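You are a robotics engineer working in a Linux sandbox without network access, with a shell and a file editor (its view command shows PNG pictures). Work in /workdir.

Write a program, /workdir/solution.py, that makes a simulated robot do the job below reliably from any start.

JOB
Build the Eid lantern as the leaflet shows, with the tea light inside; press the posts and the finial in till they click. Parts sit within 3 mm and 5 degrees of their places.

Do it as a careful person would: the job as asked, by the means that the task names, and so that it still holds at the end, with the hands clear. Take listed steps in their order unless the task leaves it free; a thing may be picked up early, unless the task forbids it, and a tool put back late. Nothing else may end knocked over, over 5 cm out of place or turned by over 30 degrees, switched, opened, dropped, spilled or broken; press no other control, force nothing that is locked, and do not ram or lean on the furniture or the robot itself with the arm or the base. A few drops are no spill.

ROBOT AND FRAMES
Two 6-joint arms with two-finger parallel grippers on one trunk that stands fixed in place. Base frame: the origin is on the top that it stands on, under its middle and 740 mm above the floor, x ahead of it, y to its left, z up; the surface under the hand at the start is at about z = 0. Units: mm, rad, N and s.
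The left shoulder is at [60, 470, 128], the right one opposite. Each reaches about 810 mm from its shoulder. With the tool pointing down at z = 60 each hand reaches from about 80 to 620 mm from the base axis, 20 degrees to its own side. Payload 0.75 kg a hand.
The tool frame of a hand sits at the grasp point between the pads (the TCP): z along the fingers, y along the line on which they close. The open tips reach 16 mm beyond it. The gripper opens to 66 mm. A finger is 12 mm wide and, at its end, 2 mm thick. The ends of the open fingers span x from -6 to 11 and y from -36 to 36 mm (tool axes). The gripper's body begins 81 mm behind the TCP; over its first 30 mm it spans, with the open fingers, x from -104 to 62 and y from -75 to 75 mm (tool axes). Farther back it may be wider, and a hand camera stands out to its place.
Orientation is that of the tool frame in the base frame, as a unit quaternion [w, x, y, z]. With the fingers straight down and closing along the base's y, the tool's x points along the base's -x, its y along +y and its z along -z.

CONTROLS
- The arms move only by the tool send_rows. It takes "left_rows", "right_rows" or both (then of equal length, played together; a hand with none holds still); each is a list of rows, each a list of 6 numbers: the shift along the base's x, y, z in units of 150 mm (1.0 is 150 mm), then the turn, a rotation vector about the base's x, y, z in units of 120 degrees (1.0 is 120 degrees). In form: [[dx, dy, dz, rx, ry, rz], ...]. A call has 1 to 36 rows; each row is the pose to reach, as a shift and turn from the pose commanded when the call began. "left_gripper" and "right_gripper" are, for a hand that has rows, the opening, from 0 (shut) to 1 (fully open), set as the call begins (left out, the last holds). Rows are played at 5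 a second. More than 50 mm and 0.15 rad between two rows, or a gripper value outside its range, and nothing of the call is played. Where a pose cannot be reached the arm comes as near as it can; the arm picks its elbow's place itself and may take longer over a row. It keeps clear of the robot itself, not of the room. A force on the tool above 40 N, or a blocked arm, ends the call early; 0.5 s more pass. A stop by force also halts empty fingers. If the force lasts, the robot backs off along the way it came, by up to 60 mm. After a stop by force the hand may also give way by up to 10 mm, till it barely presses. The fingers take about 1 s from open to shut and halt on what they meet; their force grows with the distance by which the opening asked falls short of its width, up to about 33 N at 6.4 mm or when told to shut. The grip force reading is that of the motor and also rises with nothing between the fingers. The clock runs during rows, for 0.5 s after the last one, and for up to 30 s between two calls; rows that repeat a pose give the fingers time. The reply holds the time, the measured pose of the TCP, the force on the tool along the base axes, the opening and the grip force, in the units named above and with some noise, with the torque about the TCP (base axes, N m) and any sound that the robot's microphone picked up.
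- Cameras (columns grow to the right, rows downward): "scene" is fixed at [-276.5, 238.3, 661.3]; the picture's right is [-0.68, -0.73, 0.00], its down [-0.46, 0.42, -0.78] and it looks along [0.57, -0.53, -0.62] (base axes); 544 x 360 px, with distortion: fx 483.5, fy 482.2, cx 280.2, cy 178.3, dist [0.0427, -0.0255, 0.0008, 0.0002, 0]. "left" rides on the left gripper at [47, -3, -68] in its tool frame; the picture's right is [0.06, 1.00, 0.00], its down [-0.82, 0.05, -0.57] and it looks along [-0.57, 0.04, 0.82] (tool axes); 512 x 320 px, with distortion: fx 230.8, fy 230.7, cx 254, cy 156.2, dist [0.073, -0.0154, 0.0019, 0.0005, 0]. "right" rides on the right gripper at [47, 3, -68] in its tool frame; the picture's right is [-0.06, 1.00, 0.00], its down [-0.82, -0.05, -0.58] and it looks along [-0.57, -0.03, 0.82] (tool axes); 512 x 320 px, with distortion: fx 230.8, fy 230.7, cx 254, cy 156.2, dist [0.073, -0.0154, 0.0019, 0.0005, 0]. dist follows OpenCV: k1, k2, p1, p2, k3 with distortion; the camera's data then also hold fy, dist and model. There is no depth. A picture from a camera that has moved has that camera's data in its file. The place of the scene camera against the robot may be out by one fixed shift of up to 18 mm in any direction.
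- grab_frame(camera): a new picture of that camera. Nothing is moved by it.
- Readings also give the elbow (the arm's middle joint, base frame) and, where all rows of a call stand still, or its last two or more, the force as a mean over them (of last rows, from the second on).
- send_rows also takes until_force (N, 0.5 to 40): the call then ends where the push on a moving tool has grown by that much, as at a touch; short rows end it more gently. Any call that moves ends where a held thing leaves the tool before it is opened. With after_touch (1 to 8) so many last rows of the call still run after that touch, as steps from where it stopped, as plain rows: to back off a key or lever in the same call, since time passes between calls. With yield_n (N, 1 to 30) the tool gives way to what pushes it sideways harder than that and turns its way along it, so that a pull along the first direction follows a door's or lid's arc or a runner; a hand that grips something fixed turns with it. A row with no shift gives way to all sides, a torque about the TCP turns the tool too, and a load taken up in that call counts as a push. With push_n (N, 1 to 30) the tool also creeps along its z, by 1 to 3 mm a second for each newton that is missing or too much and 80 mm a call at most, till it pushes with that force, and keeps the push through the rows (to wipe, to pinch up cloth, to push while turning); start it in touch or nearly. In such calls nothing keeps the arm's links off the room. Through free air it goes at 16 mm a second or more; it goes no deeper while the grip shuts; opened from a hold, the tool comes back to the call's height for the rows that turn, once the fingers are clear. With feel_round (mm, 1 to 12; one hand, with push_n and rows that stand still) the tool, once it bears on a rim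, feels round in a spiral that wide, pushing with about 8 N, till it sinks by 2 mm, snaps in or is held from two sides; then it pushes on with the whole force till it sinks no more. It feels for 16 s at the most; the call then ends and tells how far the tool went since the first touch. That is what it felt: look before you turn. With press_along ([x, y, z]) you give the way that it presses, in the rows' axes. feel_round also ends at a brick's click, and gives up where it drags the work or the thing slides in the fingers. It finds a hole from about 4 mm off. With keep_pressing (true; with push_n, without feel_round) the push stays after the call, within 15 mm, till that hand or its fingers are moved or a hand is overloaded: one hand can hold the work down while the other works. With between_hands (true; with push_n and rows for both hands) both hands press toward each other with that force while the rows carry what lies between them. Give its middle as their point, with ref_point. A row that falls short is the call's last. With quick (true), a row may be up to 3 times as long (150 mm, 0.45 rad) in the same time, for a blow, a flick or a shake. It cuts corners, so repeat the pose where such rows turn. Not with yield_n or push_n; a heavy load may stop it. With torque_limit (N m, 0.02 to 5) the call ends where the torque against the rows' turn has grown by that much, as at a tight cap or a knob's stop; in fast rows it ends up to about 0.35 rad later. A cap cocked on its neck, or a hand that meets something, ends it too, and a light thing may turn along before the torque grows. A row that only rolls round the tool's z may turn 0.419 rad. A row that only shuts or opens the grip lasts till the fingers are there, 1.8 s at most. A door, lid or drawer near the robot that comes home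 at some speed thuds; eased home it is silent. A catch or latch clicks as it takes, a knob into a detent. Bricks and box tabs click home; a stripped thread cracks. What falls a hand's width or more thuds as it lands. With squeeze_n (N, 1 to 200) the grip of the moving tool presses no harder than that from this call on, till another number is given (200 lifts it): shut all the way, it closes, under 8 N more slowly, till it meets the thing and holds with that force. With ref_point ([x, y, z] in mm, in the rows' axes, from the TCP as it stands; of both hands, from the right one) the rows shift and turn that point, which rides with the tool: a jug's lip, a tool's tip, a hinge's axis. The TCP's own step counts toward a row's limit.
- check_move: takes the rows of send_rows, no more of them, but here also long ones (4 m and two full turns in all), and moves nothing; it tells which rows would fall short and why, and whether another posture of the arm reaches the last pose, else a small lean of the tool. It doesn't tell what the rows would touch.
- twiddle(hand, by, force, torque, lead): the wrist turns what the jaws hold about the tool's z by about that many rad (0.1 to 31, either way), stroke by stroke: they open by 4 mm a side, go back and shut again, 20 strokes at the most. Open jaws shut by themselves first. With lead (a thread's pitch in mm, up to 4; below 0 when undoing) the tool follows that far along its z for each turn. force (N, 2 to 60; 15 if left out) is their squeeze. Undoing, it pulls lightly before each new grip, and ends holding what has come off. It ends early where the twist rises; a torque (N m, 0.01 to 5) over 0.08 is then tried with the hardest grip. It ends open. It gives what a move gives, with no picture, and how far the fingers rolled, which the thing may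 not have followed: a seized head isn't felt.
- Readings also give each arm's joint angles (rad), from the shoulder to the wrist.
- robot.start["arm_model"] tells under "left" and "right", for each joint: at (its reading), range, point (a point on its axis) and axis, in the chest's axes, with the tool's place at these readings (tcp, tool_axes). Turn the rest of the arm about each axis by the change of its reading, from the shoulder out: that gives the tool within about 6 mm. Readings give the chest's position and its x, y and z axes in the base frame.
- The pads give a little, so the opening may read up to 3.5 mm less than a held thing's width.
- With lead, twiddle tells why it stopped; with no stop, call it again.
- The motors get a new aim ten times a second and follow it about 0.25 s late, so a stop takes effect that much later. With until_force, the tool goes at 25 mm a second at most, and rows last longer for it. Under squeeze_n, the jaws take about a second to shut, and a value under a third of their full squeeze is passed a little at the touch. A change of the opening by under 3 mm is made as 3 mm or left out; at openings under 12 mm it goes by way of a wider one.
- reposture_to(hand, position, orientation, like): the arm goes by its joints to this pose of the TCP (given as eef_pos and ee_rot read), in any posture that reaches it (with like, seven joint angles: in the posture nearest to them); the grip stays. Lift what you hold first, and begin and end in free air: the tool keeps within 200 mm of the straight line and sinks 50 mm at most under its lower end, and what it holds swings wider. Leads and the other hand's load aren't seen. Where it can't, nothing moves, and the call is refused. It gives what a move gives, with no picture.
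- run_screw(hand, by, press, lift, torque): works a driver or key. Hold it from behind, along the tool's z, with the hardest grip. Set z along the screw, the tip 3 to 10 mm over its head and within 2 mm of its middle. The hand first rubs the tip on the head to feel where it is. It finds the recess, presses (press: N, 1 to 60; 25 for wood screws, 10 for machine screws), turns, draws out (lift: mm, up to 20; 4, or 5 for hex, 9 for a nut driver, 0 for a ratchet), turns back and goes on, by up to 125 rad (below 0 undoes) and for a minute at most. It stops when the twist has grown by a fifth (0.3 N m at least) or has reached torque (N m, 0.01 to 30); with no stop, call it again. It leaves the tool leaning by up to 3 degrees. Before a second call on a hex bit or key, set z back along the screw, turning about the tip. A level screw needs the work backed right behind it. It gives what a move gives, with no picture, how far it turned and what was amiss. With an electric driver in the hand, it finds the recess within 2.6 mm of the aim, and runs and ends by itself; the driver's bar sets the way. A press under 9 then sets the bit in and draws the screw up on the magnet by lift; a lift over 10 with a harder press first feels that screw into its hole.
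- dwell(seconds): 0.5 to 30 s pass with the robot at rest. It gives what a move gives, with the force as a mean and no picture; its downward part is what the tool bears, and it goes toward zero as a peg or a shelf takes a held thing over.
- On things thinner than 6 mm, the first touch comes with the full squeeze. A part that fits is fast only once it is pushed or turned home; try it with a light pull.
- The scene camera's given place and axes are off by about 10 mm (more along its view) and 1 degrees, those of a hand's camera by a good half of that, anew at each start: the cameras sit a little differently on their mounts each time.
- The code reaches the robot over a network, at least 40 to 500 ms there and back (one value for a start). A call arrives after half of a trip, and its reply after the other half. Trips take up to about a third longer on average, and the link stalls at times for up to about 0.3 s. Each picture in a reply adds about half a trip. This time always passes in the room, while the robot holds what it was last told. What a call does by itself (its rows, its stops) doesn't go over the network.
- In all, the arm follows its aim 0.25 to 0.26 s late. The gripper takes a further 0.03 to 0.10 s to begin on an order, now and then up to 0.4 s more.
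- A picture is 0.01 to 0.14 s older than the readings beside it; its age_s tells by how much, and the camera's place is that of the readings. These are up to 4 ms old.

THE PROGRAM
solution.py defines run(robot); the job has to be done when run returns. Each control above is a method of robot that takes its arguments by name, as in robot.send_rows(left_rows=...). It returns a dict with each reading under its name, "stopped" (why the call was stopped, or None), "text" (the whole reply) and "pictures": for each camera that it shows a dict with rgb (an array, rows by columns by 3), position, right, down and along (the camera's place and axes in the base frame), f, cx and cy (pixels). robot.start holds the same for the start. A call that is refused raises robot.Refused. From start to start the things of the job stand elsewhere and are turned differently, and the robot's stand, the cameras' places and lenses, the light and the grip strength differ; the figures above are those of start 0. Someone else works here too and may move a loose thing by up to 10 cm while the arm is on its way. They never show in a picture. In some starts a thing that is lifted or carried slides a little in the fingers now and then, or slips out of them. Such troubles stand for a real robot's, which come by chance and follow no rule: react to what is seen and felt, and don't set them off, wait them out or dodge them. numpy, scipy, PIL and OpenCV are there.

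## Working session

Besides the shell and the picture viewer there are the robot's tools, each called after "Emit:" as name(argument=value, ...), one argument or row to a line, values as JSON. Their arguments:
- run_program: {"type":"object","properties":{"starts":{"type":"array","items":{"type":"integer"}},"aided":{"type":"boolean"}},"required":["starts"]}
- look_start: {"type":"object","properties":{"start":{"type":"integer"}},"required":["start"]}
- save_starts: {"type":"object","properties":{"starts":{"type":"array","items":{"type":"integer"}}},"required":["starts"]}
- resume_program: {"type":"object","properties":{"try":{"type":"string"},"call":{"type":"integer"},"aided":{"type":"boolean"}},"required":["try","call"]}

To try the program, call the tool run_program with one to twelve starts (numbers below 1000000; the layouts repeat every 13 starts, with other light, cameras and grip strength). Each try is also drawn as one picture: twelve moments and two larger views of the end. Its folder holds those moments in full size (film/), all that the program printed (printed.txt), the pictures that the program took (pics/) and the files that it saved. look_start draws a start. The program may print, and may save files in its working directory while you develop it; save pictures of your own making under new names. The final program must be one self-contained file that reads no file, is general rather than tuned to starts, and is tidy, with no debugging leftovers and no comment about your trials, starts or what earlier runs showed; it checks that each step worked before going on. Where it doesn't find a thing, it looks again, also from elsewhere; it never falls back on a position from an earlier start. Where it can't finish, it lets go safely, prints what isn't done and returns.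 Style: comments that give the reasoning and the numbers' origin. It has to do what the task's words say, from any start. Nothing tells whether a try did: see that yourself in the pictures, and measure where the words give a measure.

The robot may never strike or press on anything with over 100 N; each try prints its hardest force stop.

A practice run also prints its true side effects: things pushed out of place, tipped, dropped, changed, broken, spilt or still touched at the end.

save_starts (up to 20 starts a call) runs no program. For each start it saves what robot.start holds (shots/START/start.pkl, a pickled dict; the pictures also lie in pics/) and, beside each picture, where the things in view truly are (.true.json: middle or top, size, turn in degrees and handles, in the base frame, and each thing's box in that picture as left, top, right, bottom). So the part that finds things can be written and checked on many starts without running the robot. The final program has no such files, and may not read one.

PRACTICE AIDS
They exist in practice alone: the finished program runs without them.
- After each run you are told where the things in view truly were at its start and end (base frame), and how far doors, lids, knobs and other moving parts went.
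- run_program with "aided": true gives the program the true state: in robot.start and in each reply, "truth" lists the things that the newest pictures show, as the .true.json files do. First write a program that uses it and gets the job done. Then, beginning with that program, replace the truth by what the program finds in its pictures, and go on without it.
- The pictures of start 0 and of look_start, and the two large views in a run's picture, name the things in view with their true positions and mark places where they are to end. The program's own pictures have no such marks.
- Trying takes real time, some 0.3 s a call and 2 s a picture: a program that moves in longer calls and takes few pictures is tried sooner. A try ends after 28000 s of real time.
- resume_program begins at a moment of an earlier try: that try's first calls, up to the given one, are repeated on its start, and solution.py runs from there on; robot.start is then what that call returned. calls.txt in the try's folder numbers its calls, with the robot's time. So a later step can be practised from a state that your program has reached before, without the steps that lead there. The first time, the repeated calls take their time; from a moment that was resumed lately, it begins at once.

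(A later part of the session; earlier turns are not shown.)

View /workdir/runs/002_start4/pics/000_scene.png

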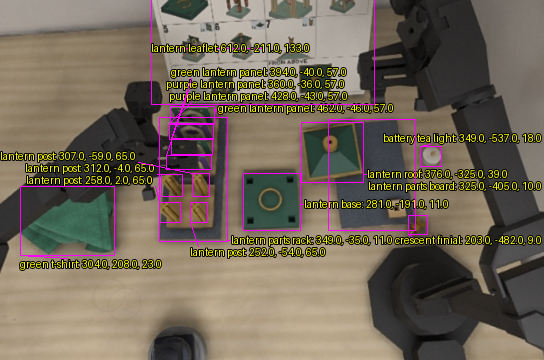

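```bash
cd /workdir; ls -R runs/003_start0; head -50 runs/003_start0/printed.txt; cat runs/003_start0/calls.txt; python3 -c "
import cv2,glob,numpy as np
fs=sorted(glob.glob('runs/003_start0/pics/*right.png'))
print(fs)
ims=[cv2.rotate(cv2.resize(cv2.imread(f),None,fx=1.6,fy=1.6,interpolation=cv2.INTER_CUBIC),cv2.ROTATE_180) for f in fs][-6:]
cv2.imwrite('tmp/a.png',np.vstack([np.hstack(ims[i:i+2]) for i in (0,2,4)]))
"
```

```text
runs/003_start0:
calls.txt
film
film.png
pics
printed.txt
solution.py

runs/003_start0/film:
00_0s.png
01_0s.png
02_5s.png
03_5s.png
04_5s.png
05_13s.png
06_13s.png
07_18s.png
08_18s.png
09_18s.png
10_22s.png
11_22s.png

runs/003_start0/pics:
000_left.json
000_left.png
000_right.json
000_right.png
000_scene.json
000_scene.png
004_right.json
004_right.png
006_right.json
006_right.png
008_right.json
008_right.png
011_right.json
011_right.png
013_right.json
013_right.png
016_right.json
016_right.png
018_right.json
018_right.png
['Refused', 'start']
cmd [300. 250. 280.] t: 2.9
left_eef_pos: [301.4, 247.2, 285.7]
left_ee_rot: [-0.001, -0.002, 1.0, -0.003]
left_ft_force: [2.5, -1.3, 1.7]
left_mean force: [1.55, -1.68, 1.67]
left_wrist_torque: [0.0, -0.04, 0.04]
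left_opening: 66.0
left_grip_force: 0.1
left_joint angles: [0.742, -0.089, 0.0, 1.48, 0.005, 1.749, 0.745]
left_elbow: [84.0, 447.9, 432.1]
right_eef_pos: [296.5, -296.2, 332.0]
right_ee_rot: [-0.007, -0.001, 1.0, -0.005]
right_ft_force: [0.3, 0.7, -0.2]
right_mean force: [0.3, -0.02, 0.03]
right_wrist_torque: [-0.01, -0.02, -0.03]
right_opening: 66.0
right_grip_force: 0.1
right_joint angles: [0.634, -0.152, 0.0, 1.389, 0.0, 1.923, 0.63]
right_elbow: [70.9, -461.8, 434.1]
left joints allow a turn about the tool's z of: [3.665, -2.269]
chest position: [0.0, 0.1, 128.1]
chest axes: [[1.0, 0.0, 0.0], [0.0, 1.0, 0.0], [0.0, 0.0, 1.0]]
['stopped', 'text', 't', 'left_eef_pos', 'left_ee_rot', 'left_ft_force', 'left_mean force', 'left_wrist_torque', 'left_opening', 'left_grip_force', 'left_joint angles', 'left_elbow', 'right_eef_pos', 'right_ee_rot', 'right_ft_force', 'right_mean force', 'right_wrist_torque', 'right_opening', 'right_grip_force', 'right_joint angles', 'right_elbow', "left joints allow a turn about the tool's z of", 'chest position', 'chest axes', 'truth', 'pictures'] []
cmd [ 330. -170.  260.] t: 5.1
left_eef_pos: [300.8, 247.9, 285.8]
left_ee_rot: [-0.002, -0.002, 1.0, -0.002]
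left_ft_force: [1.6, -1.1, 1.6]
left_mean force: [1.46, -1.59, 0.67]
left_wrist_torque: [0.02, -0.03, 0.06]
left_opening: 66.0
left_grip_force: 0.1
left_joint angles: [0.742, -0.089, 0.0, 1.48, 0.005, 1.751, 0.745]
left_elbow: [84.0, 447.9, 432.1]
right_eef_pos: [328.4, -170.5, 261.9]
right_ee_rot: [0.177, -0.002, 0.984, 0.0]
right_ft_force: [0.8, -0.1, 1.8]
right_mean force: [0.47, -0.01, 0.98]
right_wrist_torque: [-0.06, 0.08, 0.03]
right_opening: 66.0
right_grip_force: 0.0
right_joint angles: [0.984, 0.002, 0.0, 1.497, -0.295, 1.443, 0.988]
right_elbow: [93.1, -419.9, 427.9]
right joints allow a turn about the tool's z of: [1.92, -4.014]
chest position: [0.0, 0.1, 128.1]
chest axes: [[1.0, 0.0, 0.0], [0.0, 1.0, 0.0], [0.0, 0.0, 1.0]]
['stopped', 'text', 't', 'left_eef_pos', 'left_ee_rot', 'left_ft_force', 'left_mean force', 'left_wrist_torque', 'left_opening', 'left_grip_force', 'left_joint angles', 'left_elbow', 'right_eef_pos', 'right_ee_rot', 'right_ft_force', 'right_mean force', 'right_wrist_torque', 'right_opening', 'right_grip_force', 'right_joint angles', 'right_elbow', "right joints allow a turn about the tool's z of", 'chest position', 'chest axes', 'truth', 'pictures'] []
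taken
cmd [ 400. -170.  230.] t: 7.3
left_eef_pos: [300.7, 248.1, 285.9]
1 2.9 s send_rows
2 5.1 s send_rows
3 5.4 s grab_frame
4 7.3 s send_rows
5 7.7 s grab_frame
6 9.8 s send_rows
7 10.1 s grab_frame
8 13.2 s send_rows
9 13.4 s grab_frame
10 15.8 s send_rows
11 16.1 s grab_frame
12 18.3 s send_rows
13 18.6 s grab_frame
14 21.4 s send_rows
15 21.6 s grab_frame
['runs/003_start0/pics/000_right.png', 'runs/003_start0/pics/004_right.png', 'runs/003_start0/pics/006_right.png', 'runs/003_start0/pics/008_right.png', 'runs/003_start0/pics/011_right.png', 'runs/003_start0/pics/013_right.png', 'runs/003_start0/pics/016_right.png', 'runs/003_start0/pics/018_right.png']
```

View /workdir/tmp/a.png

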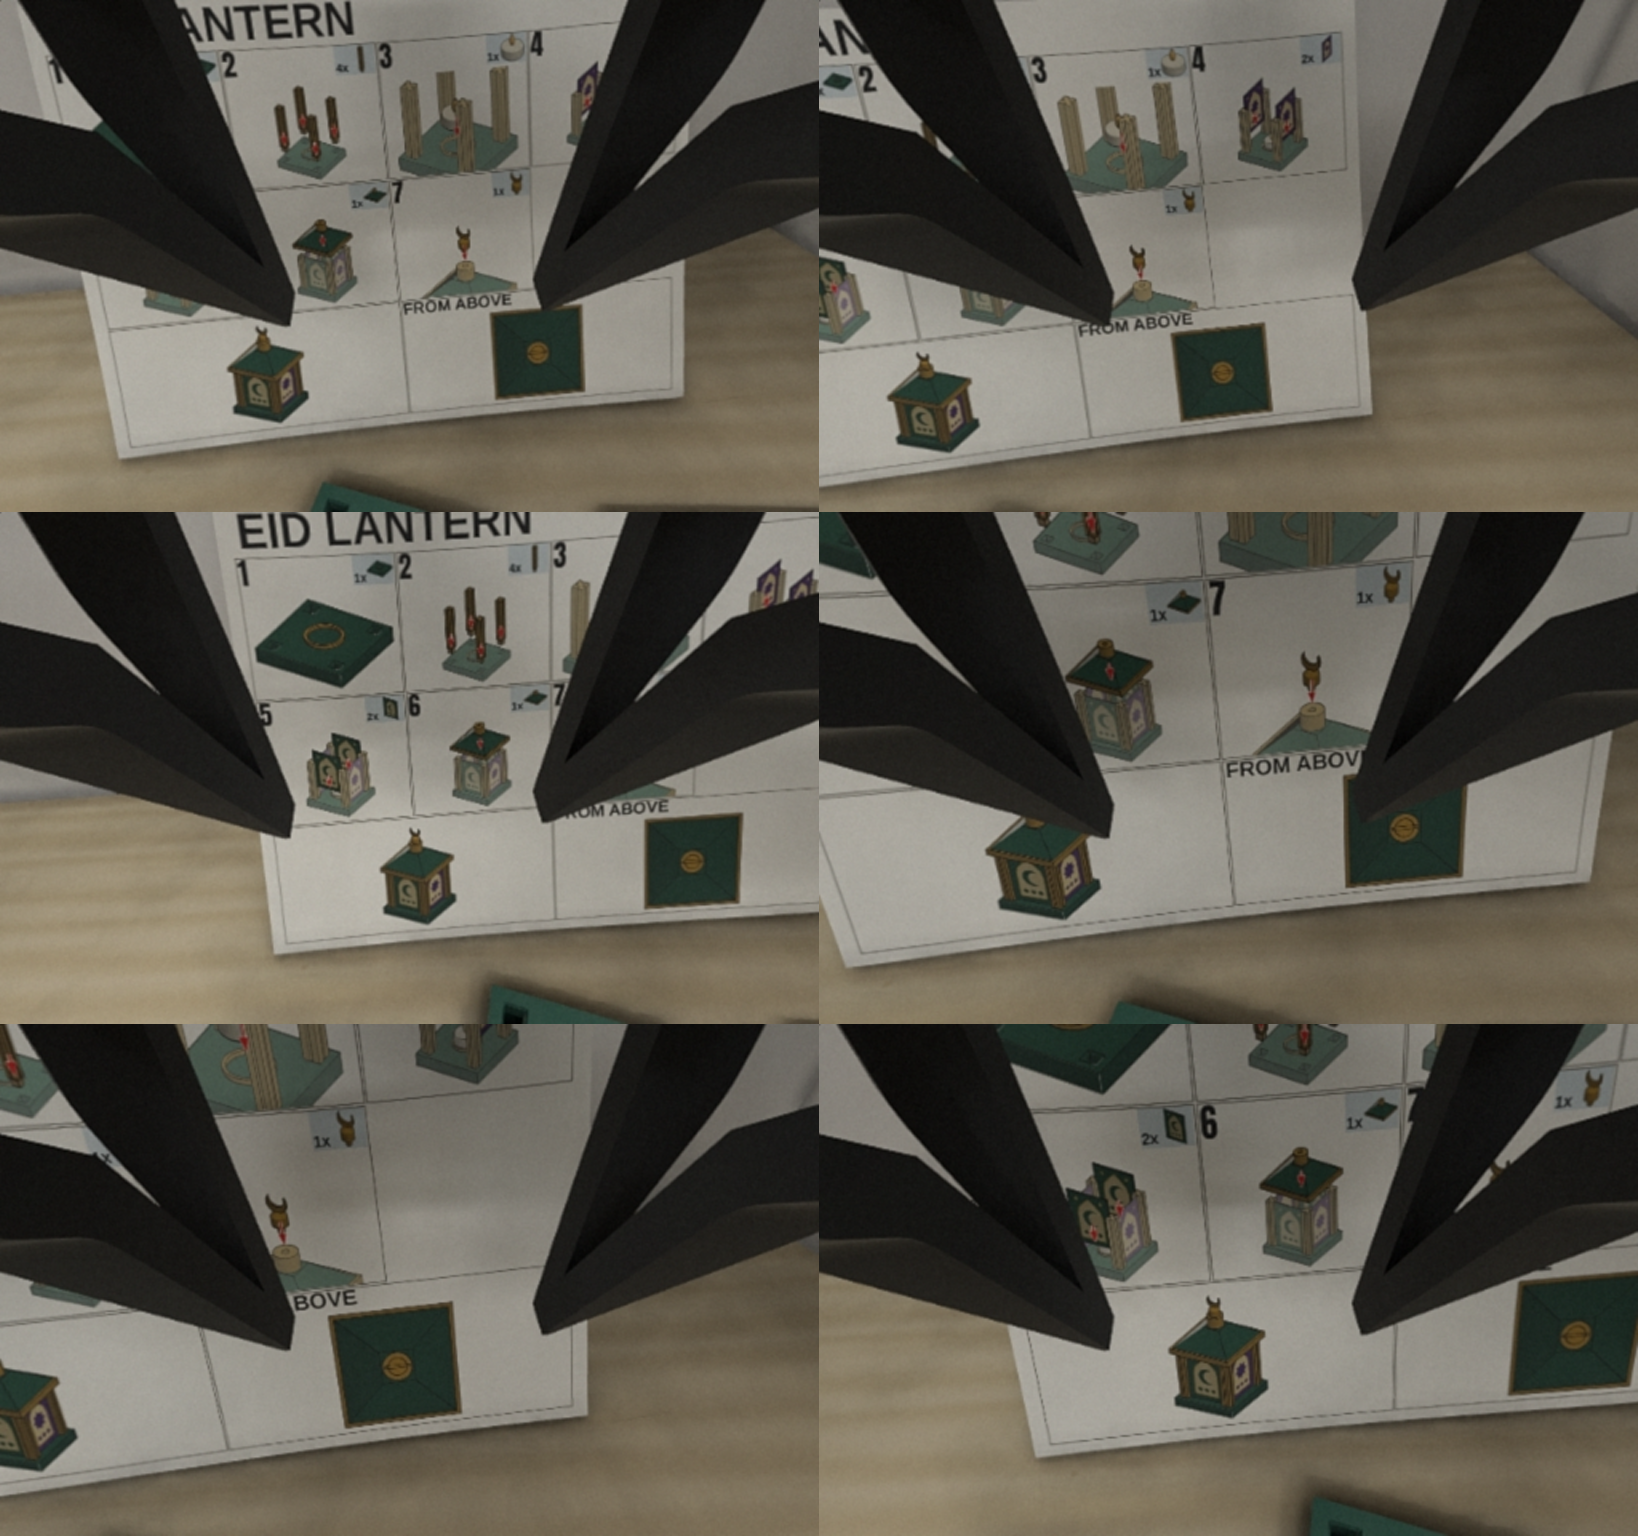

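```bash
cd /workdir; cat > solution.py <<'EOF'
import numpy as np, pickle, os
from scipy.spatial.transform import Rotation as Rot

def quat(q): return Rot.from_quat([q[1],q[2],q[3],q[0]])
def run(robot):
    s=robot.start
    print(os.getcwd(), os.listdir('.'), os.path.exists('/workdir/tmp'))
    cmd={h:[np.array(s[h+'_eef_pos']),quat(s[h+'_ee_rot'])] for h in ('left','right')}
    DOWN=Rot.from_matrix(np.diag([-1.,1,-1]))
    log=[]
    def move(h,p,R,**kw):
        p0,R0=cmd[h]; p=np.array(p,float)
        rv=(R*R0.inv()).as_rotvec()
        n=int(max(1,np.ceil(np.linalg.norm(p-p0)/30),np.ceil(np.linalg.norm(rv)/0.12)))
        rows=[list((p-p0)*k/n/150)+list(rv*k/n/np.radians(120)) for k in range(1,n+1)]
        rows+=rows[-1:]*2
        r=robot.send_rows(**{h+'_rows':rows},**kw)
        cmd[h]=[p,R]
        print('cmd',p.round(),r[h+'_eef_pos'],r['stopped'], r['text'].split('t: ')[0])
        return r
    def ori(yaw,pitch): return Rot.from_euler('z',yaw,degrees=True)*Rot.from_euler('y',-pitch,degrees=True)*DOWN
    def look(t,d,yaw,pitch,x=15,h='right'):
        R=ori(yaw,pitch)
        r=move(h,np.array(t)-R.apply([x,0,d]),R)
        g=robot.grab_frame(camera=h)
        log.append((r,g))
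    move('left',[300,300,280],DOWN)
    B=[360,-145,22]
    look(B,130,0,0); look(B,70,0,0); look(B,40,-20,0); look(B,70,40,20); look(B,70,70,-20); look(B,70,70,35)
    F=[378,-266,9]
    look(F,40,0,0); look(F,40,87,0); look(F,40,-80,0); look(F,35,0,25,x=0)
    move('right',[330,-330,200],DOWN)
    Rf=[304,-445,60]
    look(Rf,90,0,0); look(Rf,45,35,0); look([304,-445,40],80,0,35,x=0)
    look([200,-380,20],50,0,0)
    move('right',[180,-250,200],ori(40,0))
    look([132,-168,30],50,70,0); look([132,-168,20],60,70,35,x=0)
    move('right',[150,-150,220],ori(80,0))
    P=[176,-8,121]
    look(P,40,86,0); look(P,40,40,0); look([176,-8,70],100,86,30,x=0); look([176,-8,50],90,86,55,x=0)
    move('right',[200,-100,220],ori(80,20))
    look([262,14,105],60,86,15); look([262,14,70],120,45,30,x=0)
    pickle.dump(log,open('log.pkl','wb'))
EOF
```

```text
(no output)
```

Emit:
run_program(
  starts=[0],
  aided=true,
)

```text
start 0: the program ran to its end; ended at 86 s after 49 calls; force stops 0; side effects: none; picture: runs/004_start0/film.png
truly, at the start (base frame, mm): lantern base middle [360.0, -145.0, 11.0], turned -20.0 degrees; green lantern panel middle [330.0, 8.0, 57.0], turned -94.0 degrees; purple lantern panel middle [296.0, 11.0, 57.0], turned -94.0 degrees; purple lantern panel middle [228.0, 16.0, 57.0], turned -94.0 degrees; green lantern panel middle [262.0, 14.0, 57.0], turned -94.0 degrees; battery tea light middle [132.0, -168.0, 18.0], turned -154.0 degrees; lantern roof middle [304.0, -445.0, 37.0], turned -145.0 degrees; lantern post middle [125.0, 53.0, 65.0], turned -94.0 degrees; lantern post middle [121.0, -3.0, 65.0], turned -94.0 degrees; lantern post middle [180.0, 48.0, 65.0], turned -94.0 degrees; lantern post middle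 [176.0, -8.0, 65.0], turned -94.0 degrees; crescent finial middle [378.0, -266.0, 9.0], turned 87.0 degrees; lantern parts rack middle [218.0, 17.0, 11.0], turned -94.0 degrees; green t-shirt middle [254.0, 258.0, 23.0], its own corners (two of the hem, then the upper outer ends) [[165.0, 238.0, 2.0], [235.0, 179.0, 15.0], [309.0, 170.0, 11.0], [219.0, 359.0, 1.0]], the middle of its top edge [361.0, 225.0, 14.0], 24% lying open; lantern parts board middle [282.0, -347.0, 10.0], turned -95.0 degrees; lantern leaflet middle [569.0, -170.0, 133.0], turned -90.0 degrees
truly, at the end (base frame, mm): lantern base middle [360.0, -145.0, 11.0], turned -20.0 degrees; green lantern panel middle [330.0, 8.0, 57.0], turned -94.0 degrees; purple lantern panel middle [296.0, 11.0, 57.0], turned -94.0 degrees; purple lantern panel middle [228.0, 16.0, 57.0], turned -94.0 degrees; green lantern panel middle [262.0, 14.0, 57.0], turned -94.0 degrees; battery tea light middle [132.0, -168.0, 18.0], turned -154.0 degrees; lantern roof middle [304.0, -445.0, 37.0], turned -145.0 degrees; lantern post middle [125.0, 53.0, 65.0], turned -94.0 degrees; lantern post middle [121.0, -3.0, 65.0], turned -94.0 degrees; lantern post middle [180.0, 48.0, 65.0], turned -94.0 degrees; lantern post middle [176.0, -8.0, 65.0], turned -94.0 degrees; crescent finial middle [378.0, -266.0, 9.0], turned 87.0 degrees; lantern parts rack middle [218.0, 17.0, 11.0], turned -94.0 degrees; green t-shirt middle [254.0, 258.0, 23.0], its own corners (two of the hem, then the upper outer ends) [[165.0, 238.0, 2.0], [235.0, 179.0, 15.0], [309.0, 170.0, 11.0], [219.0, 359.0, 1.0]], the middle of its top edge [361.0, 225.0, 14.0], 24% lying open; lantern parts board middle [282.0, -347.0, 10.0], turned -95.0 degrees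; lantern leaflet middle [569.0, -170.0, 133.0], turned -90.0 degrees
/workdir/runs/004_start0 ['.link', 'solution.py', 'printed.txt', 'pics'] True
cmd [300. 300. 280.] [301.2, 295.8, 286.3] None 
cmd [ 375. -145.  152.] [373.3, -150.0, 149.1] None 
cmd [ 375. -145.   92.] [374.8, -148.5, 92.6] None 
cmd [ 374. -150.   62.] [373.1, -153.0, 62.8] None 
cmd [ 352. -151.   93.] [350.1, -154.0, 85.4] None 
cmd [ 373. -109.   83.] [371.7, -113.8, 78.7] None 
cmd [ 350. -171.   88.] [346.6, -171.3, 82.8] None 
cmd [ 393. -266.   49.] [386.8, -267.4, 48.6] None 
cmd [ 379. -251.   49.] [376.6, -255.8, 48.4] None 
cmd [ 381. -281.   49.] [375.9, -281.1, 44.2] None 
cmd [ 363. -266.   41.] [361.7, -269.5, 37.7] None 
cmd [ 330. -330.  200.] [327.1, -330.0, 193.5] None 
cmd [ 319. -445.  150.] [317.5, -443.4, 149.8] None 
cmd [ 316. -436.  105.] [315.3, -438.1, 108.1] None 
cmd [ 258. -445.  106.] [257.0, -446.5, 107.4] None 
cmd [ 215. -380.   70.] [210.5, -384.2, 70.6] None 
cmd [ 180. -250.  200.] [177.2, -254.2, 200.2] None 
cmd [ 137. -154.   80.] [136.8, -159.2, 79.6] None 
cmd [ 120. -200.   69.] [121.0, -203.0, 70.7] None 
cmd [ 150. -150.  220.] [146.2, -152.5, 217.7] None 
cmd [177.   7. 161.] [178.7, 2.7, 156.6] None 
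cmd [187.   2. 161.] [183.4, 2.0, 152.7] None 
cmd [173. -58. 157.] [170.3, -57.4, 150.7] None 
cmd [171. -82. 102.] [169.0, -81.9, 103.8] None 
cmd [ 200. -100.  220.] [199.5, -104.4, 217.3] None 
cmd [262.  13. 167.] [256.1, 12.3, 160.6] None 
cmd [220. -28. 174.] [220.7, -29.2, 165.1] None
```

```bash
cd /workdir; cat > sheet.py <<'EOF'
import cv2,glob,numpy as np,sys
def sheet(ims,out,cols=2,scale=1.6,labels=None):
    o=[]
    for k,im in enumerate(ims):
        im=cv2.resize(im,None,fx=scale,fy=scale,interpolation=cv2.INTER_CUBIC)
        if labels: cv2.putText(im,str(labels[k]),(5,18),cv2.FONT_HERSHEY_SIMPLEX,0.6,(0,255,255),2)
        o.append(im)
    H=max(i.shape[0] for i in o); W=max(i.shape[1] for i in o)
    o=[np.pad(i,((0,H-i.shape[0]),(0,W-i.shape[1]),(0,0))) for i in o]
    while len(o)%cols: o.append(np.zeros_like(o[0]))
    cv2.imwrite(out,np.vstack([np.hstack(o[i:i+cols]) for i in range(0,len(o),cols)]))
if __name__=='__main__':
    out=sys.argv[1]; cols=int(sys.argv[2]); sc=float(sys.argv[3]); fs=sys.argv[4:]
    sheet([cv2.imread(f) for f in fs],out,cols,sc,[f.split('/')[-1][:-4] for f in fs])
EOF
python3 - <<'EOF'
import pickle,cv2
from sheet import sheet
L=pickle.load(open('runs/004_start0/log.pkl','rb'))
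print(L[0][1].keys(), {k:v for k,v in L[0][1]['pictures']['right'].items() if k!='rgb'}); print(L[0][1]['truth'][:2])
ims=[cv2.cvtColor(g['pictures']['right']['rgb'],cv2.COLOR_RGB2BGR) for r,g in L]
print(len(ims))
sheet(ims[0:6],'tmp/a.png',2,1.6,list(range(0,6)))
sheet(ims[6:14],'tmp/b.png',2,1.5,list(range(6,14)))
sheet(ims[14:22],'tmp/c.png',2,1.5,list(range(14,22)))
EOF
```

```text
dict_keys(['stopped', 'text', 'taken', 'truth', 'pictures']) {'position': array([ 327.2, -146.6,  217.8]), 'right': array([ 0.0646,  0.9979, -0.0056]), 'down': array([ 0.82  , -0.0499,  0.5702]), 'along': array([ 0.5688, -0.0414, -0.8215]), 'f': 230.8, 'cx': 254.0, 'cy': 156.2, 'fy': 230.7, 'dist': array([ 0.073 , -0.0154,  0.0019,  0.0005,  0.    ]), 'model': 'radial', 'age_s': 0.133}
[{'name': 'lantern base', 'centre': [360.0, -145.0, 11.0], 'size': [114.0, 114.0, 22.0], 'yaw': -20.0, 'tilt': 0, 'foot_top_z': [0.0, 22.0]}, {'name': 'green lantern panel', 'centre': [330.0, 8.0, 57.0], 'size': [75.0, 2.0, 97.0], 'yaw': -94.0, 'tilt': 2, 'foot_top_z': [8.0, 105.0]}]
22
```

View /workdir/tmp/a.png

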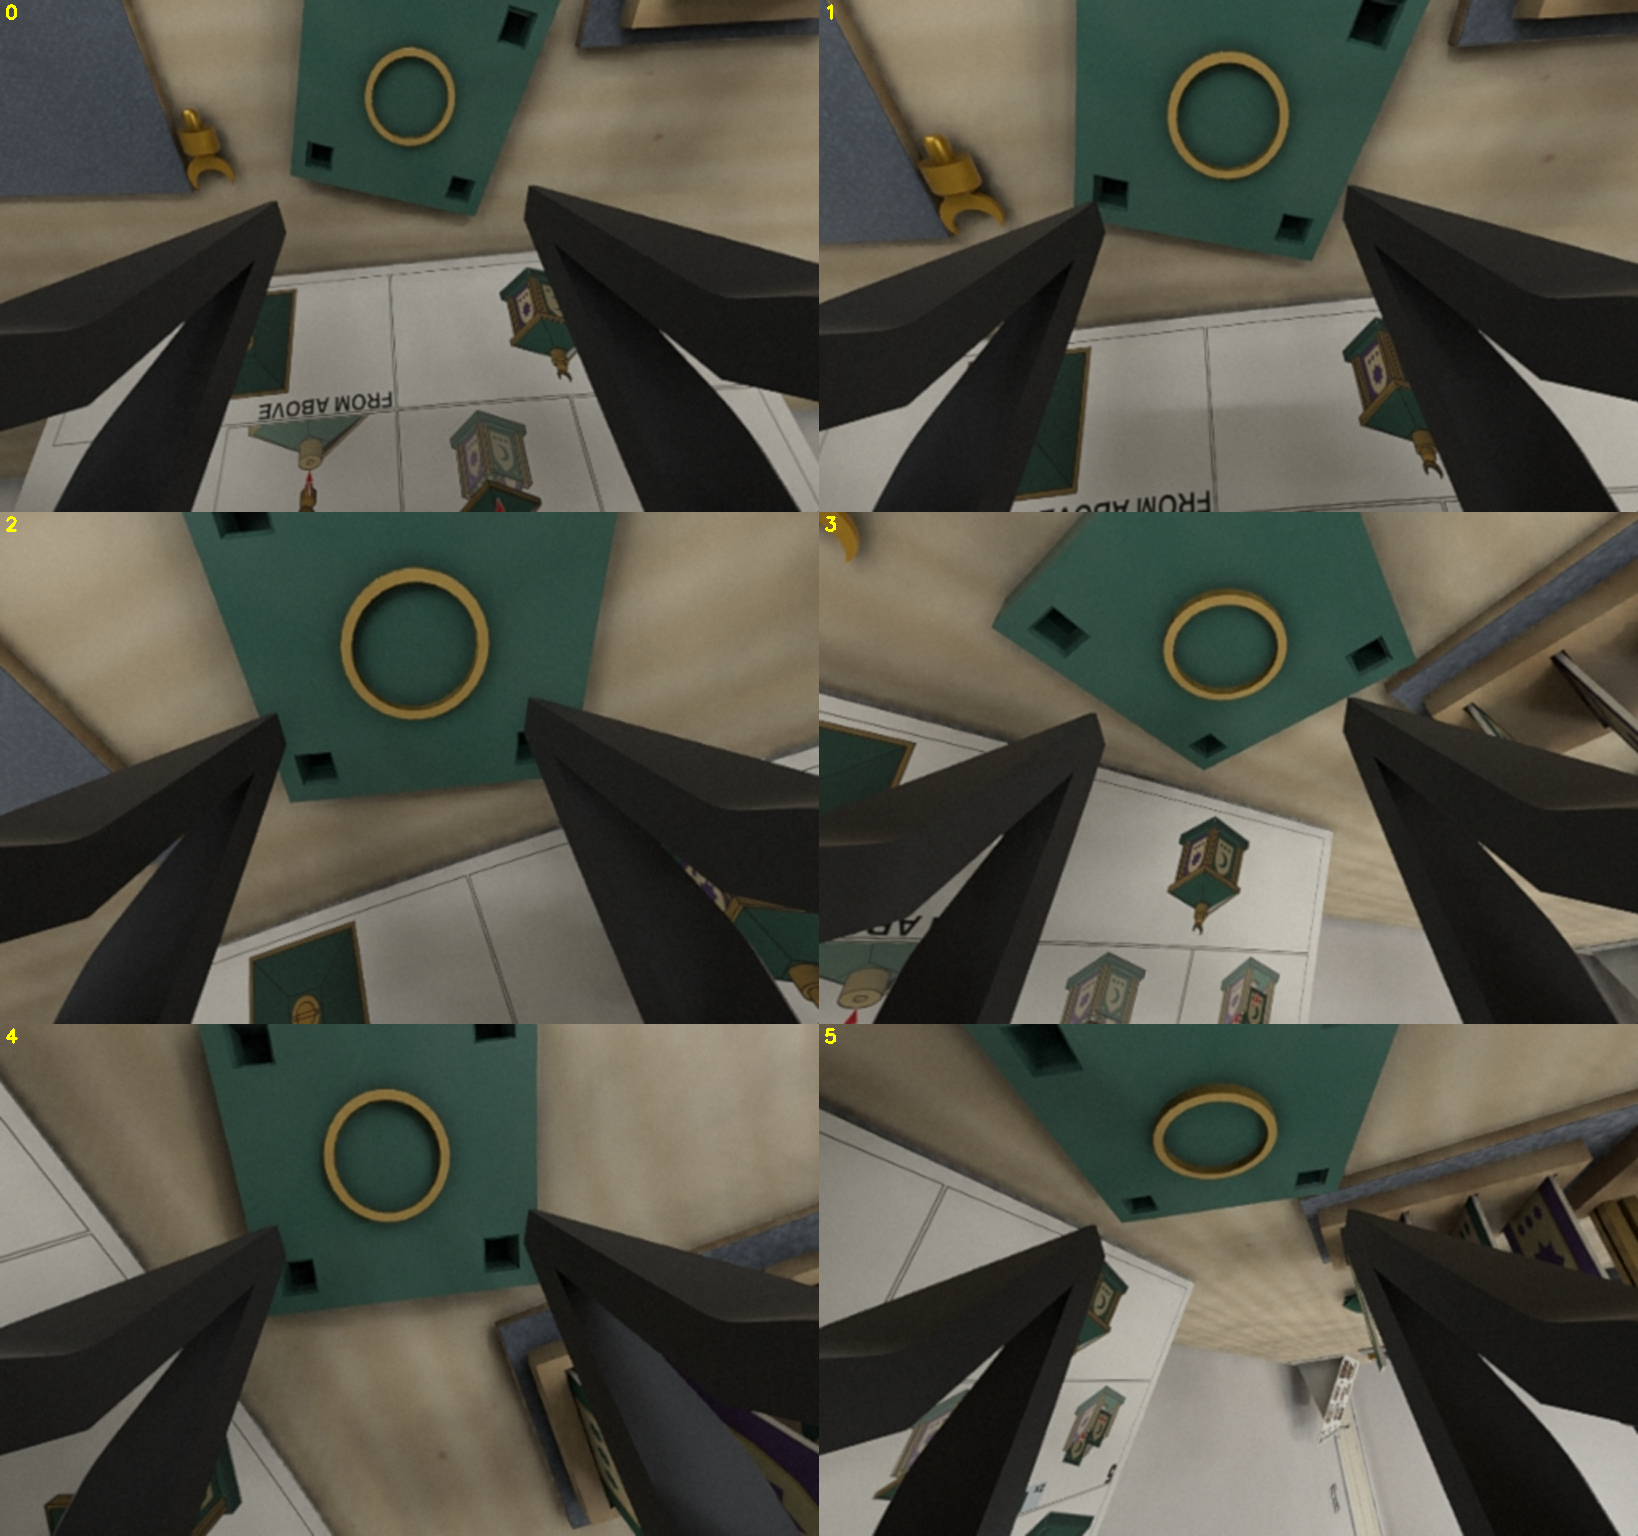

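View /workdir/tmp/b.png

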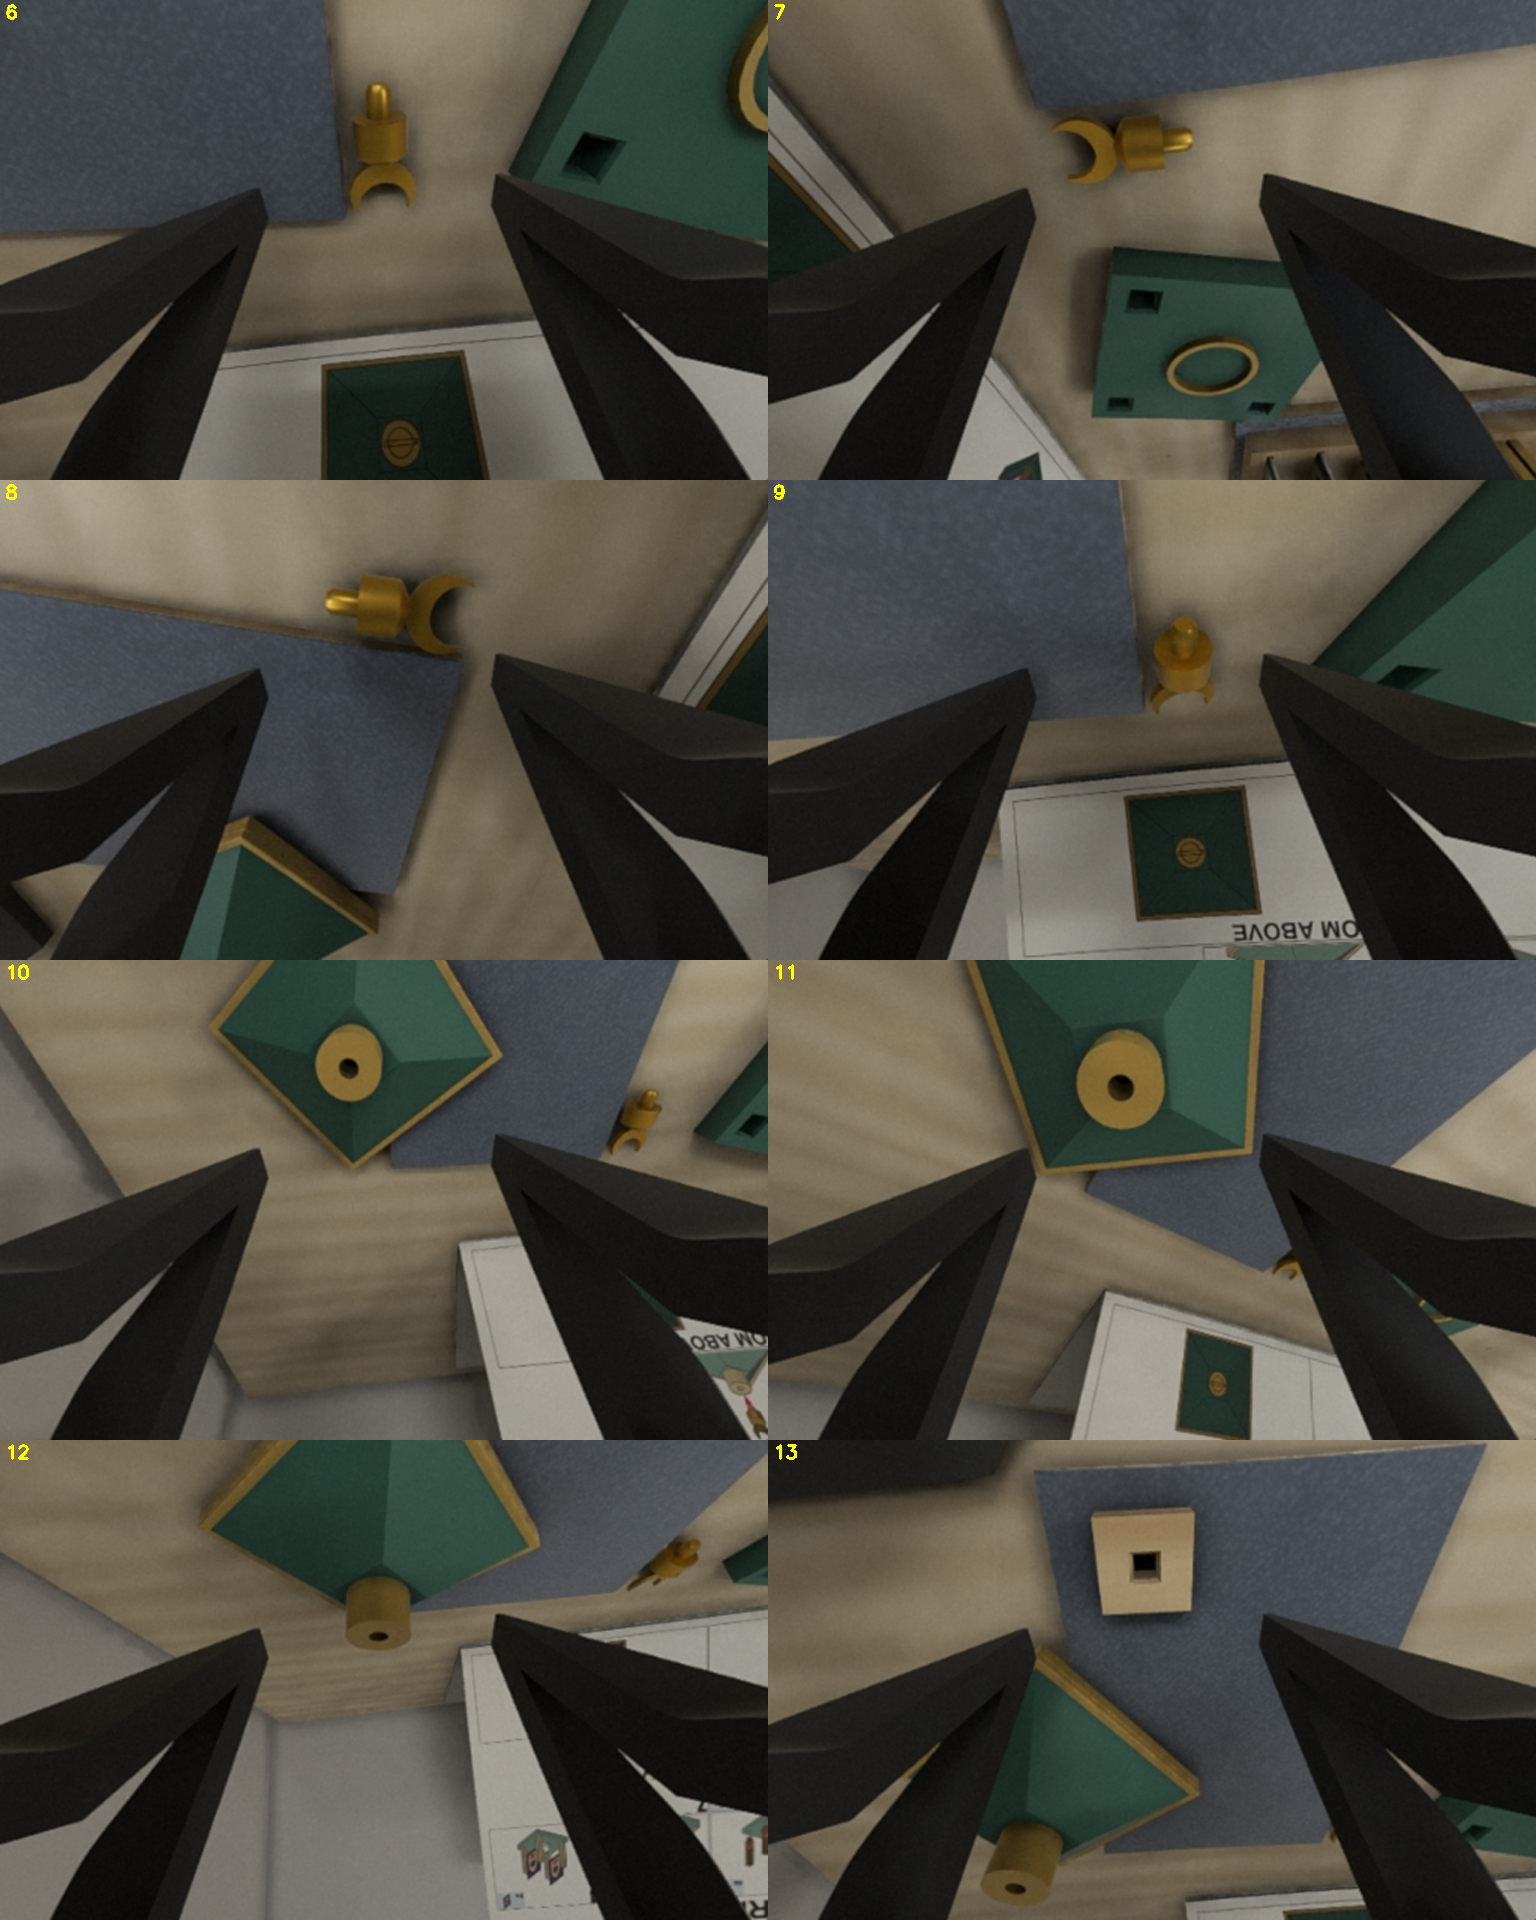

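View /workdir/tmp/c.png

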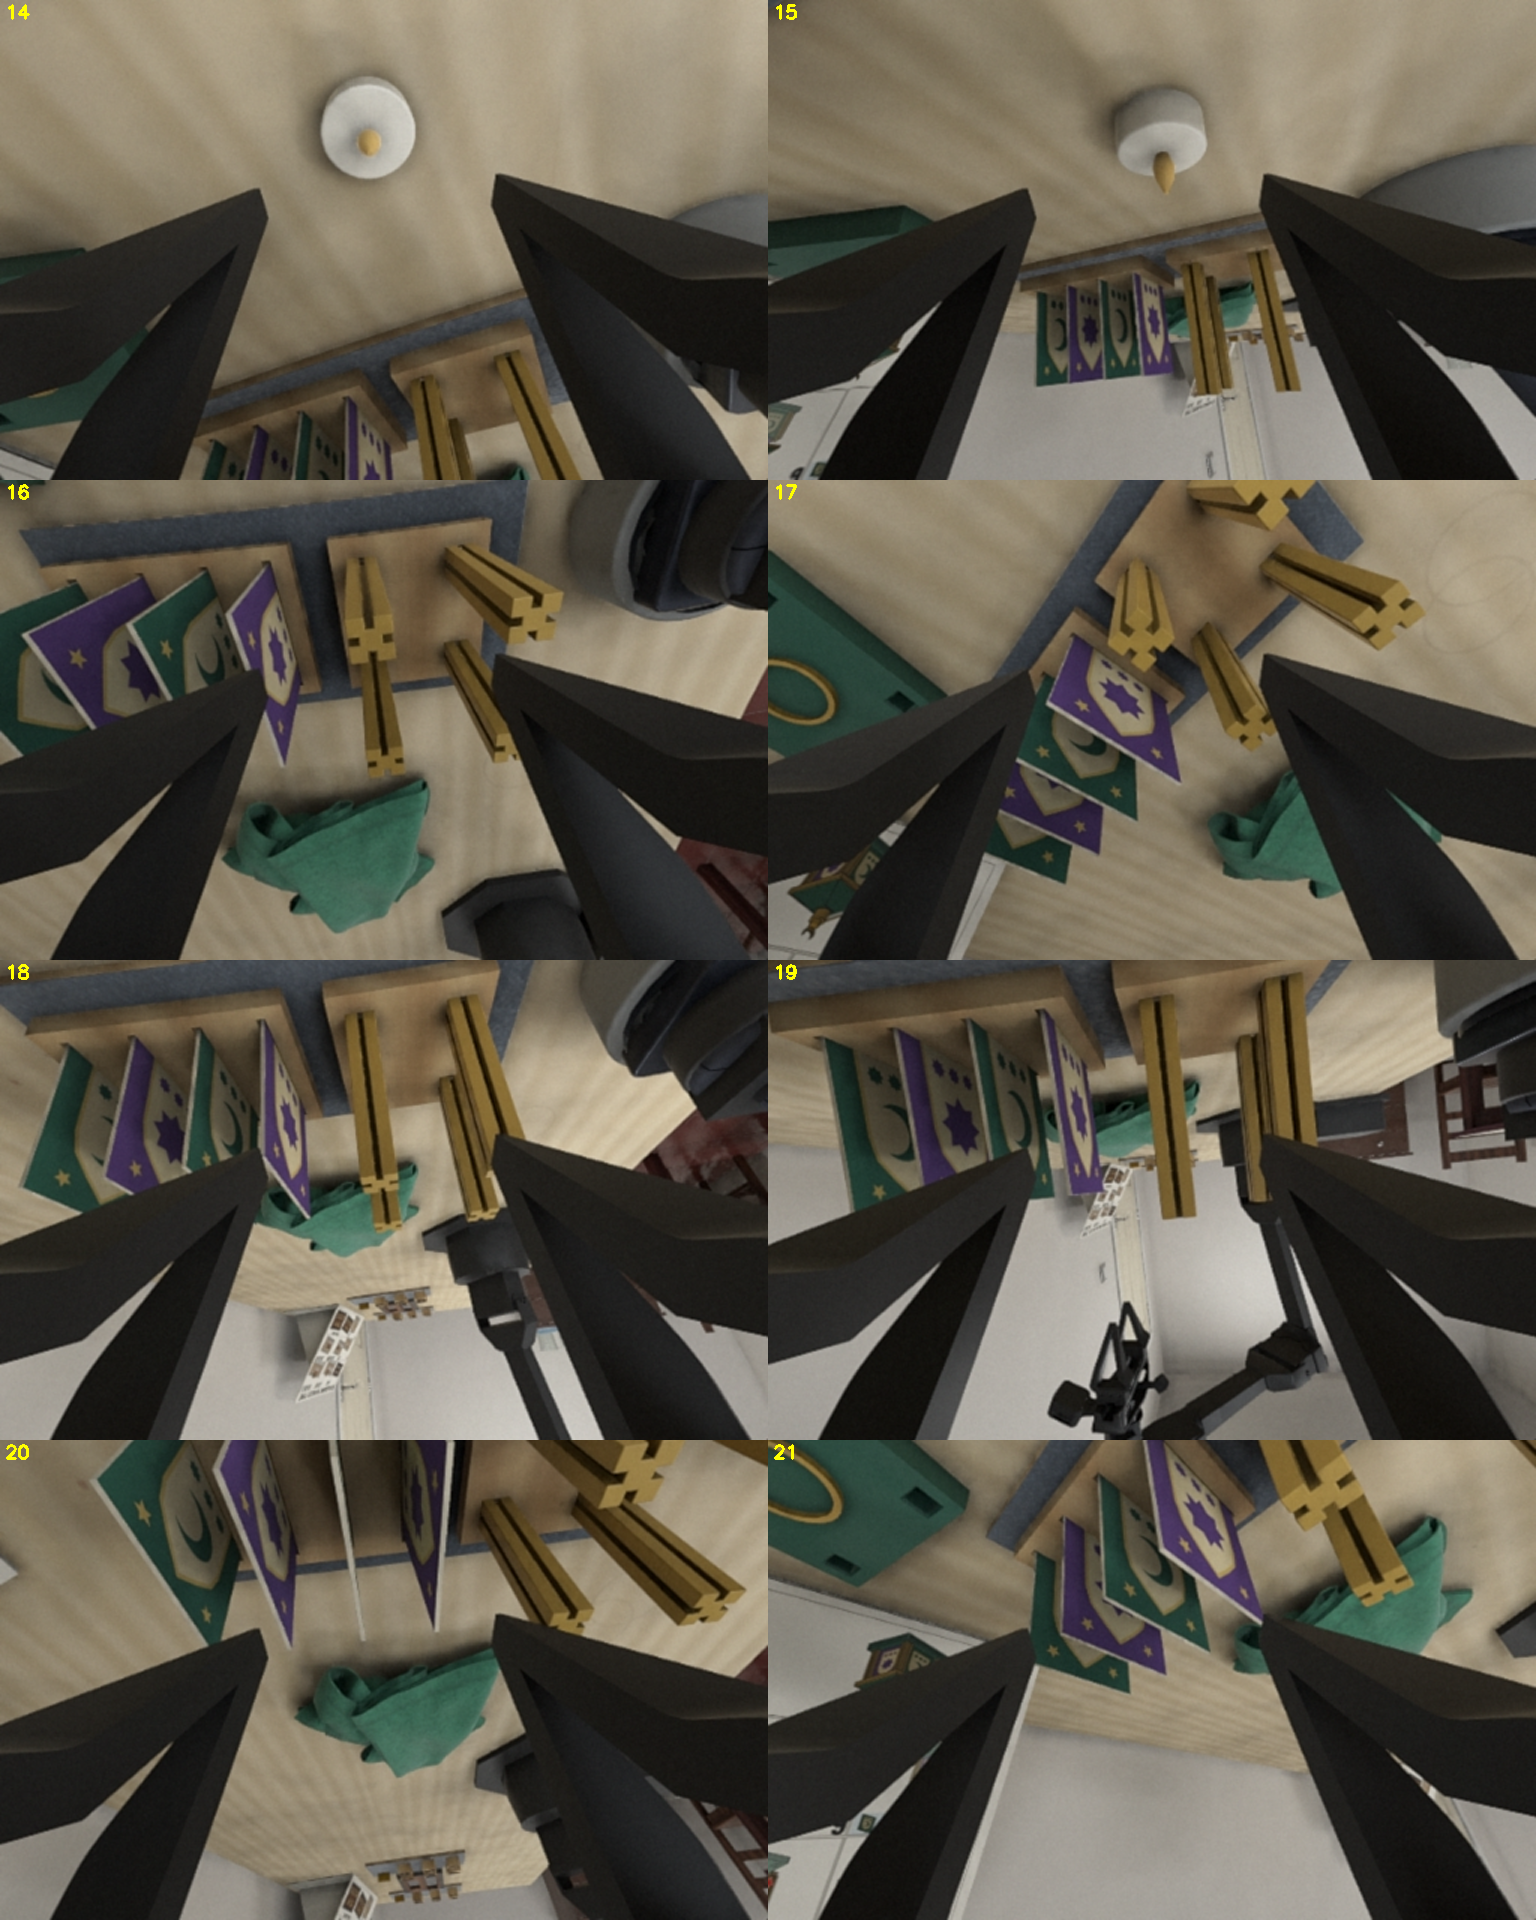

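```bash
cd /workdir; python3 - <<'EOF'
import pickle,cv2
from sheet import sheet
import numpy as np
ims=[]
for i in range(20):
    d=pickle.load(open(f'shots/{i}/start.pkl','rb'))
    p=d['pictures']['right']
    ims.append(cv2.cvtColor(p['rgb'],cv2.COLOR_RGB2BGR))
    if i<8: print(i,p['f'],p['fy'],p['cx'],p['cy'],p['dist'],p['rgb'].shape)
sheet(ims,'tmp/a.png',4,0.85,list(range(20)))
EOF
```

```text
0 230.8 230.7 254.0 156.2 [ 0.073  -0.0154  0.0019  0.0005  0.    ] (320, 512, 3)
1 230.8 230.7 254.0 156.2 [ 0.073  -0.0154  0.0019  0.0005  0.    ] (320, 512, 3)
2 230.8 230.7 254.0 156.2 [ 0.073  -0.0154  0.0019  0.0005  0.    ] (320, 512, 3)
3 230.8 230.7 254.0 156.2 [ 0.073  -0.0154  0.0019  0.0005  0.    ] (320, 512, 3)
4 230.8 230.7 254.0 156.2 [ 0.073  -0.0154  0.0019  0.0005  0.    ] (320, 512, 3)
5 230.8 230.7 254.0 156.2 [ 0.073  -0.0154  0.0019  0.0005  0.    ] (320, 512, 3)
6 230.8 230.7 254.0 156.2 [ 0.073  -0.0154  0.0019  0.0005  0.    ] (320, 512, 3)
7 230.8 230.7 254.0 156.2 [ 0.073  -0.0154  0.0019  0.0005  0.    ] (320, 512, 3)
```

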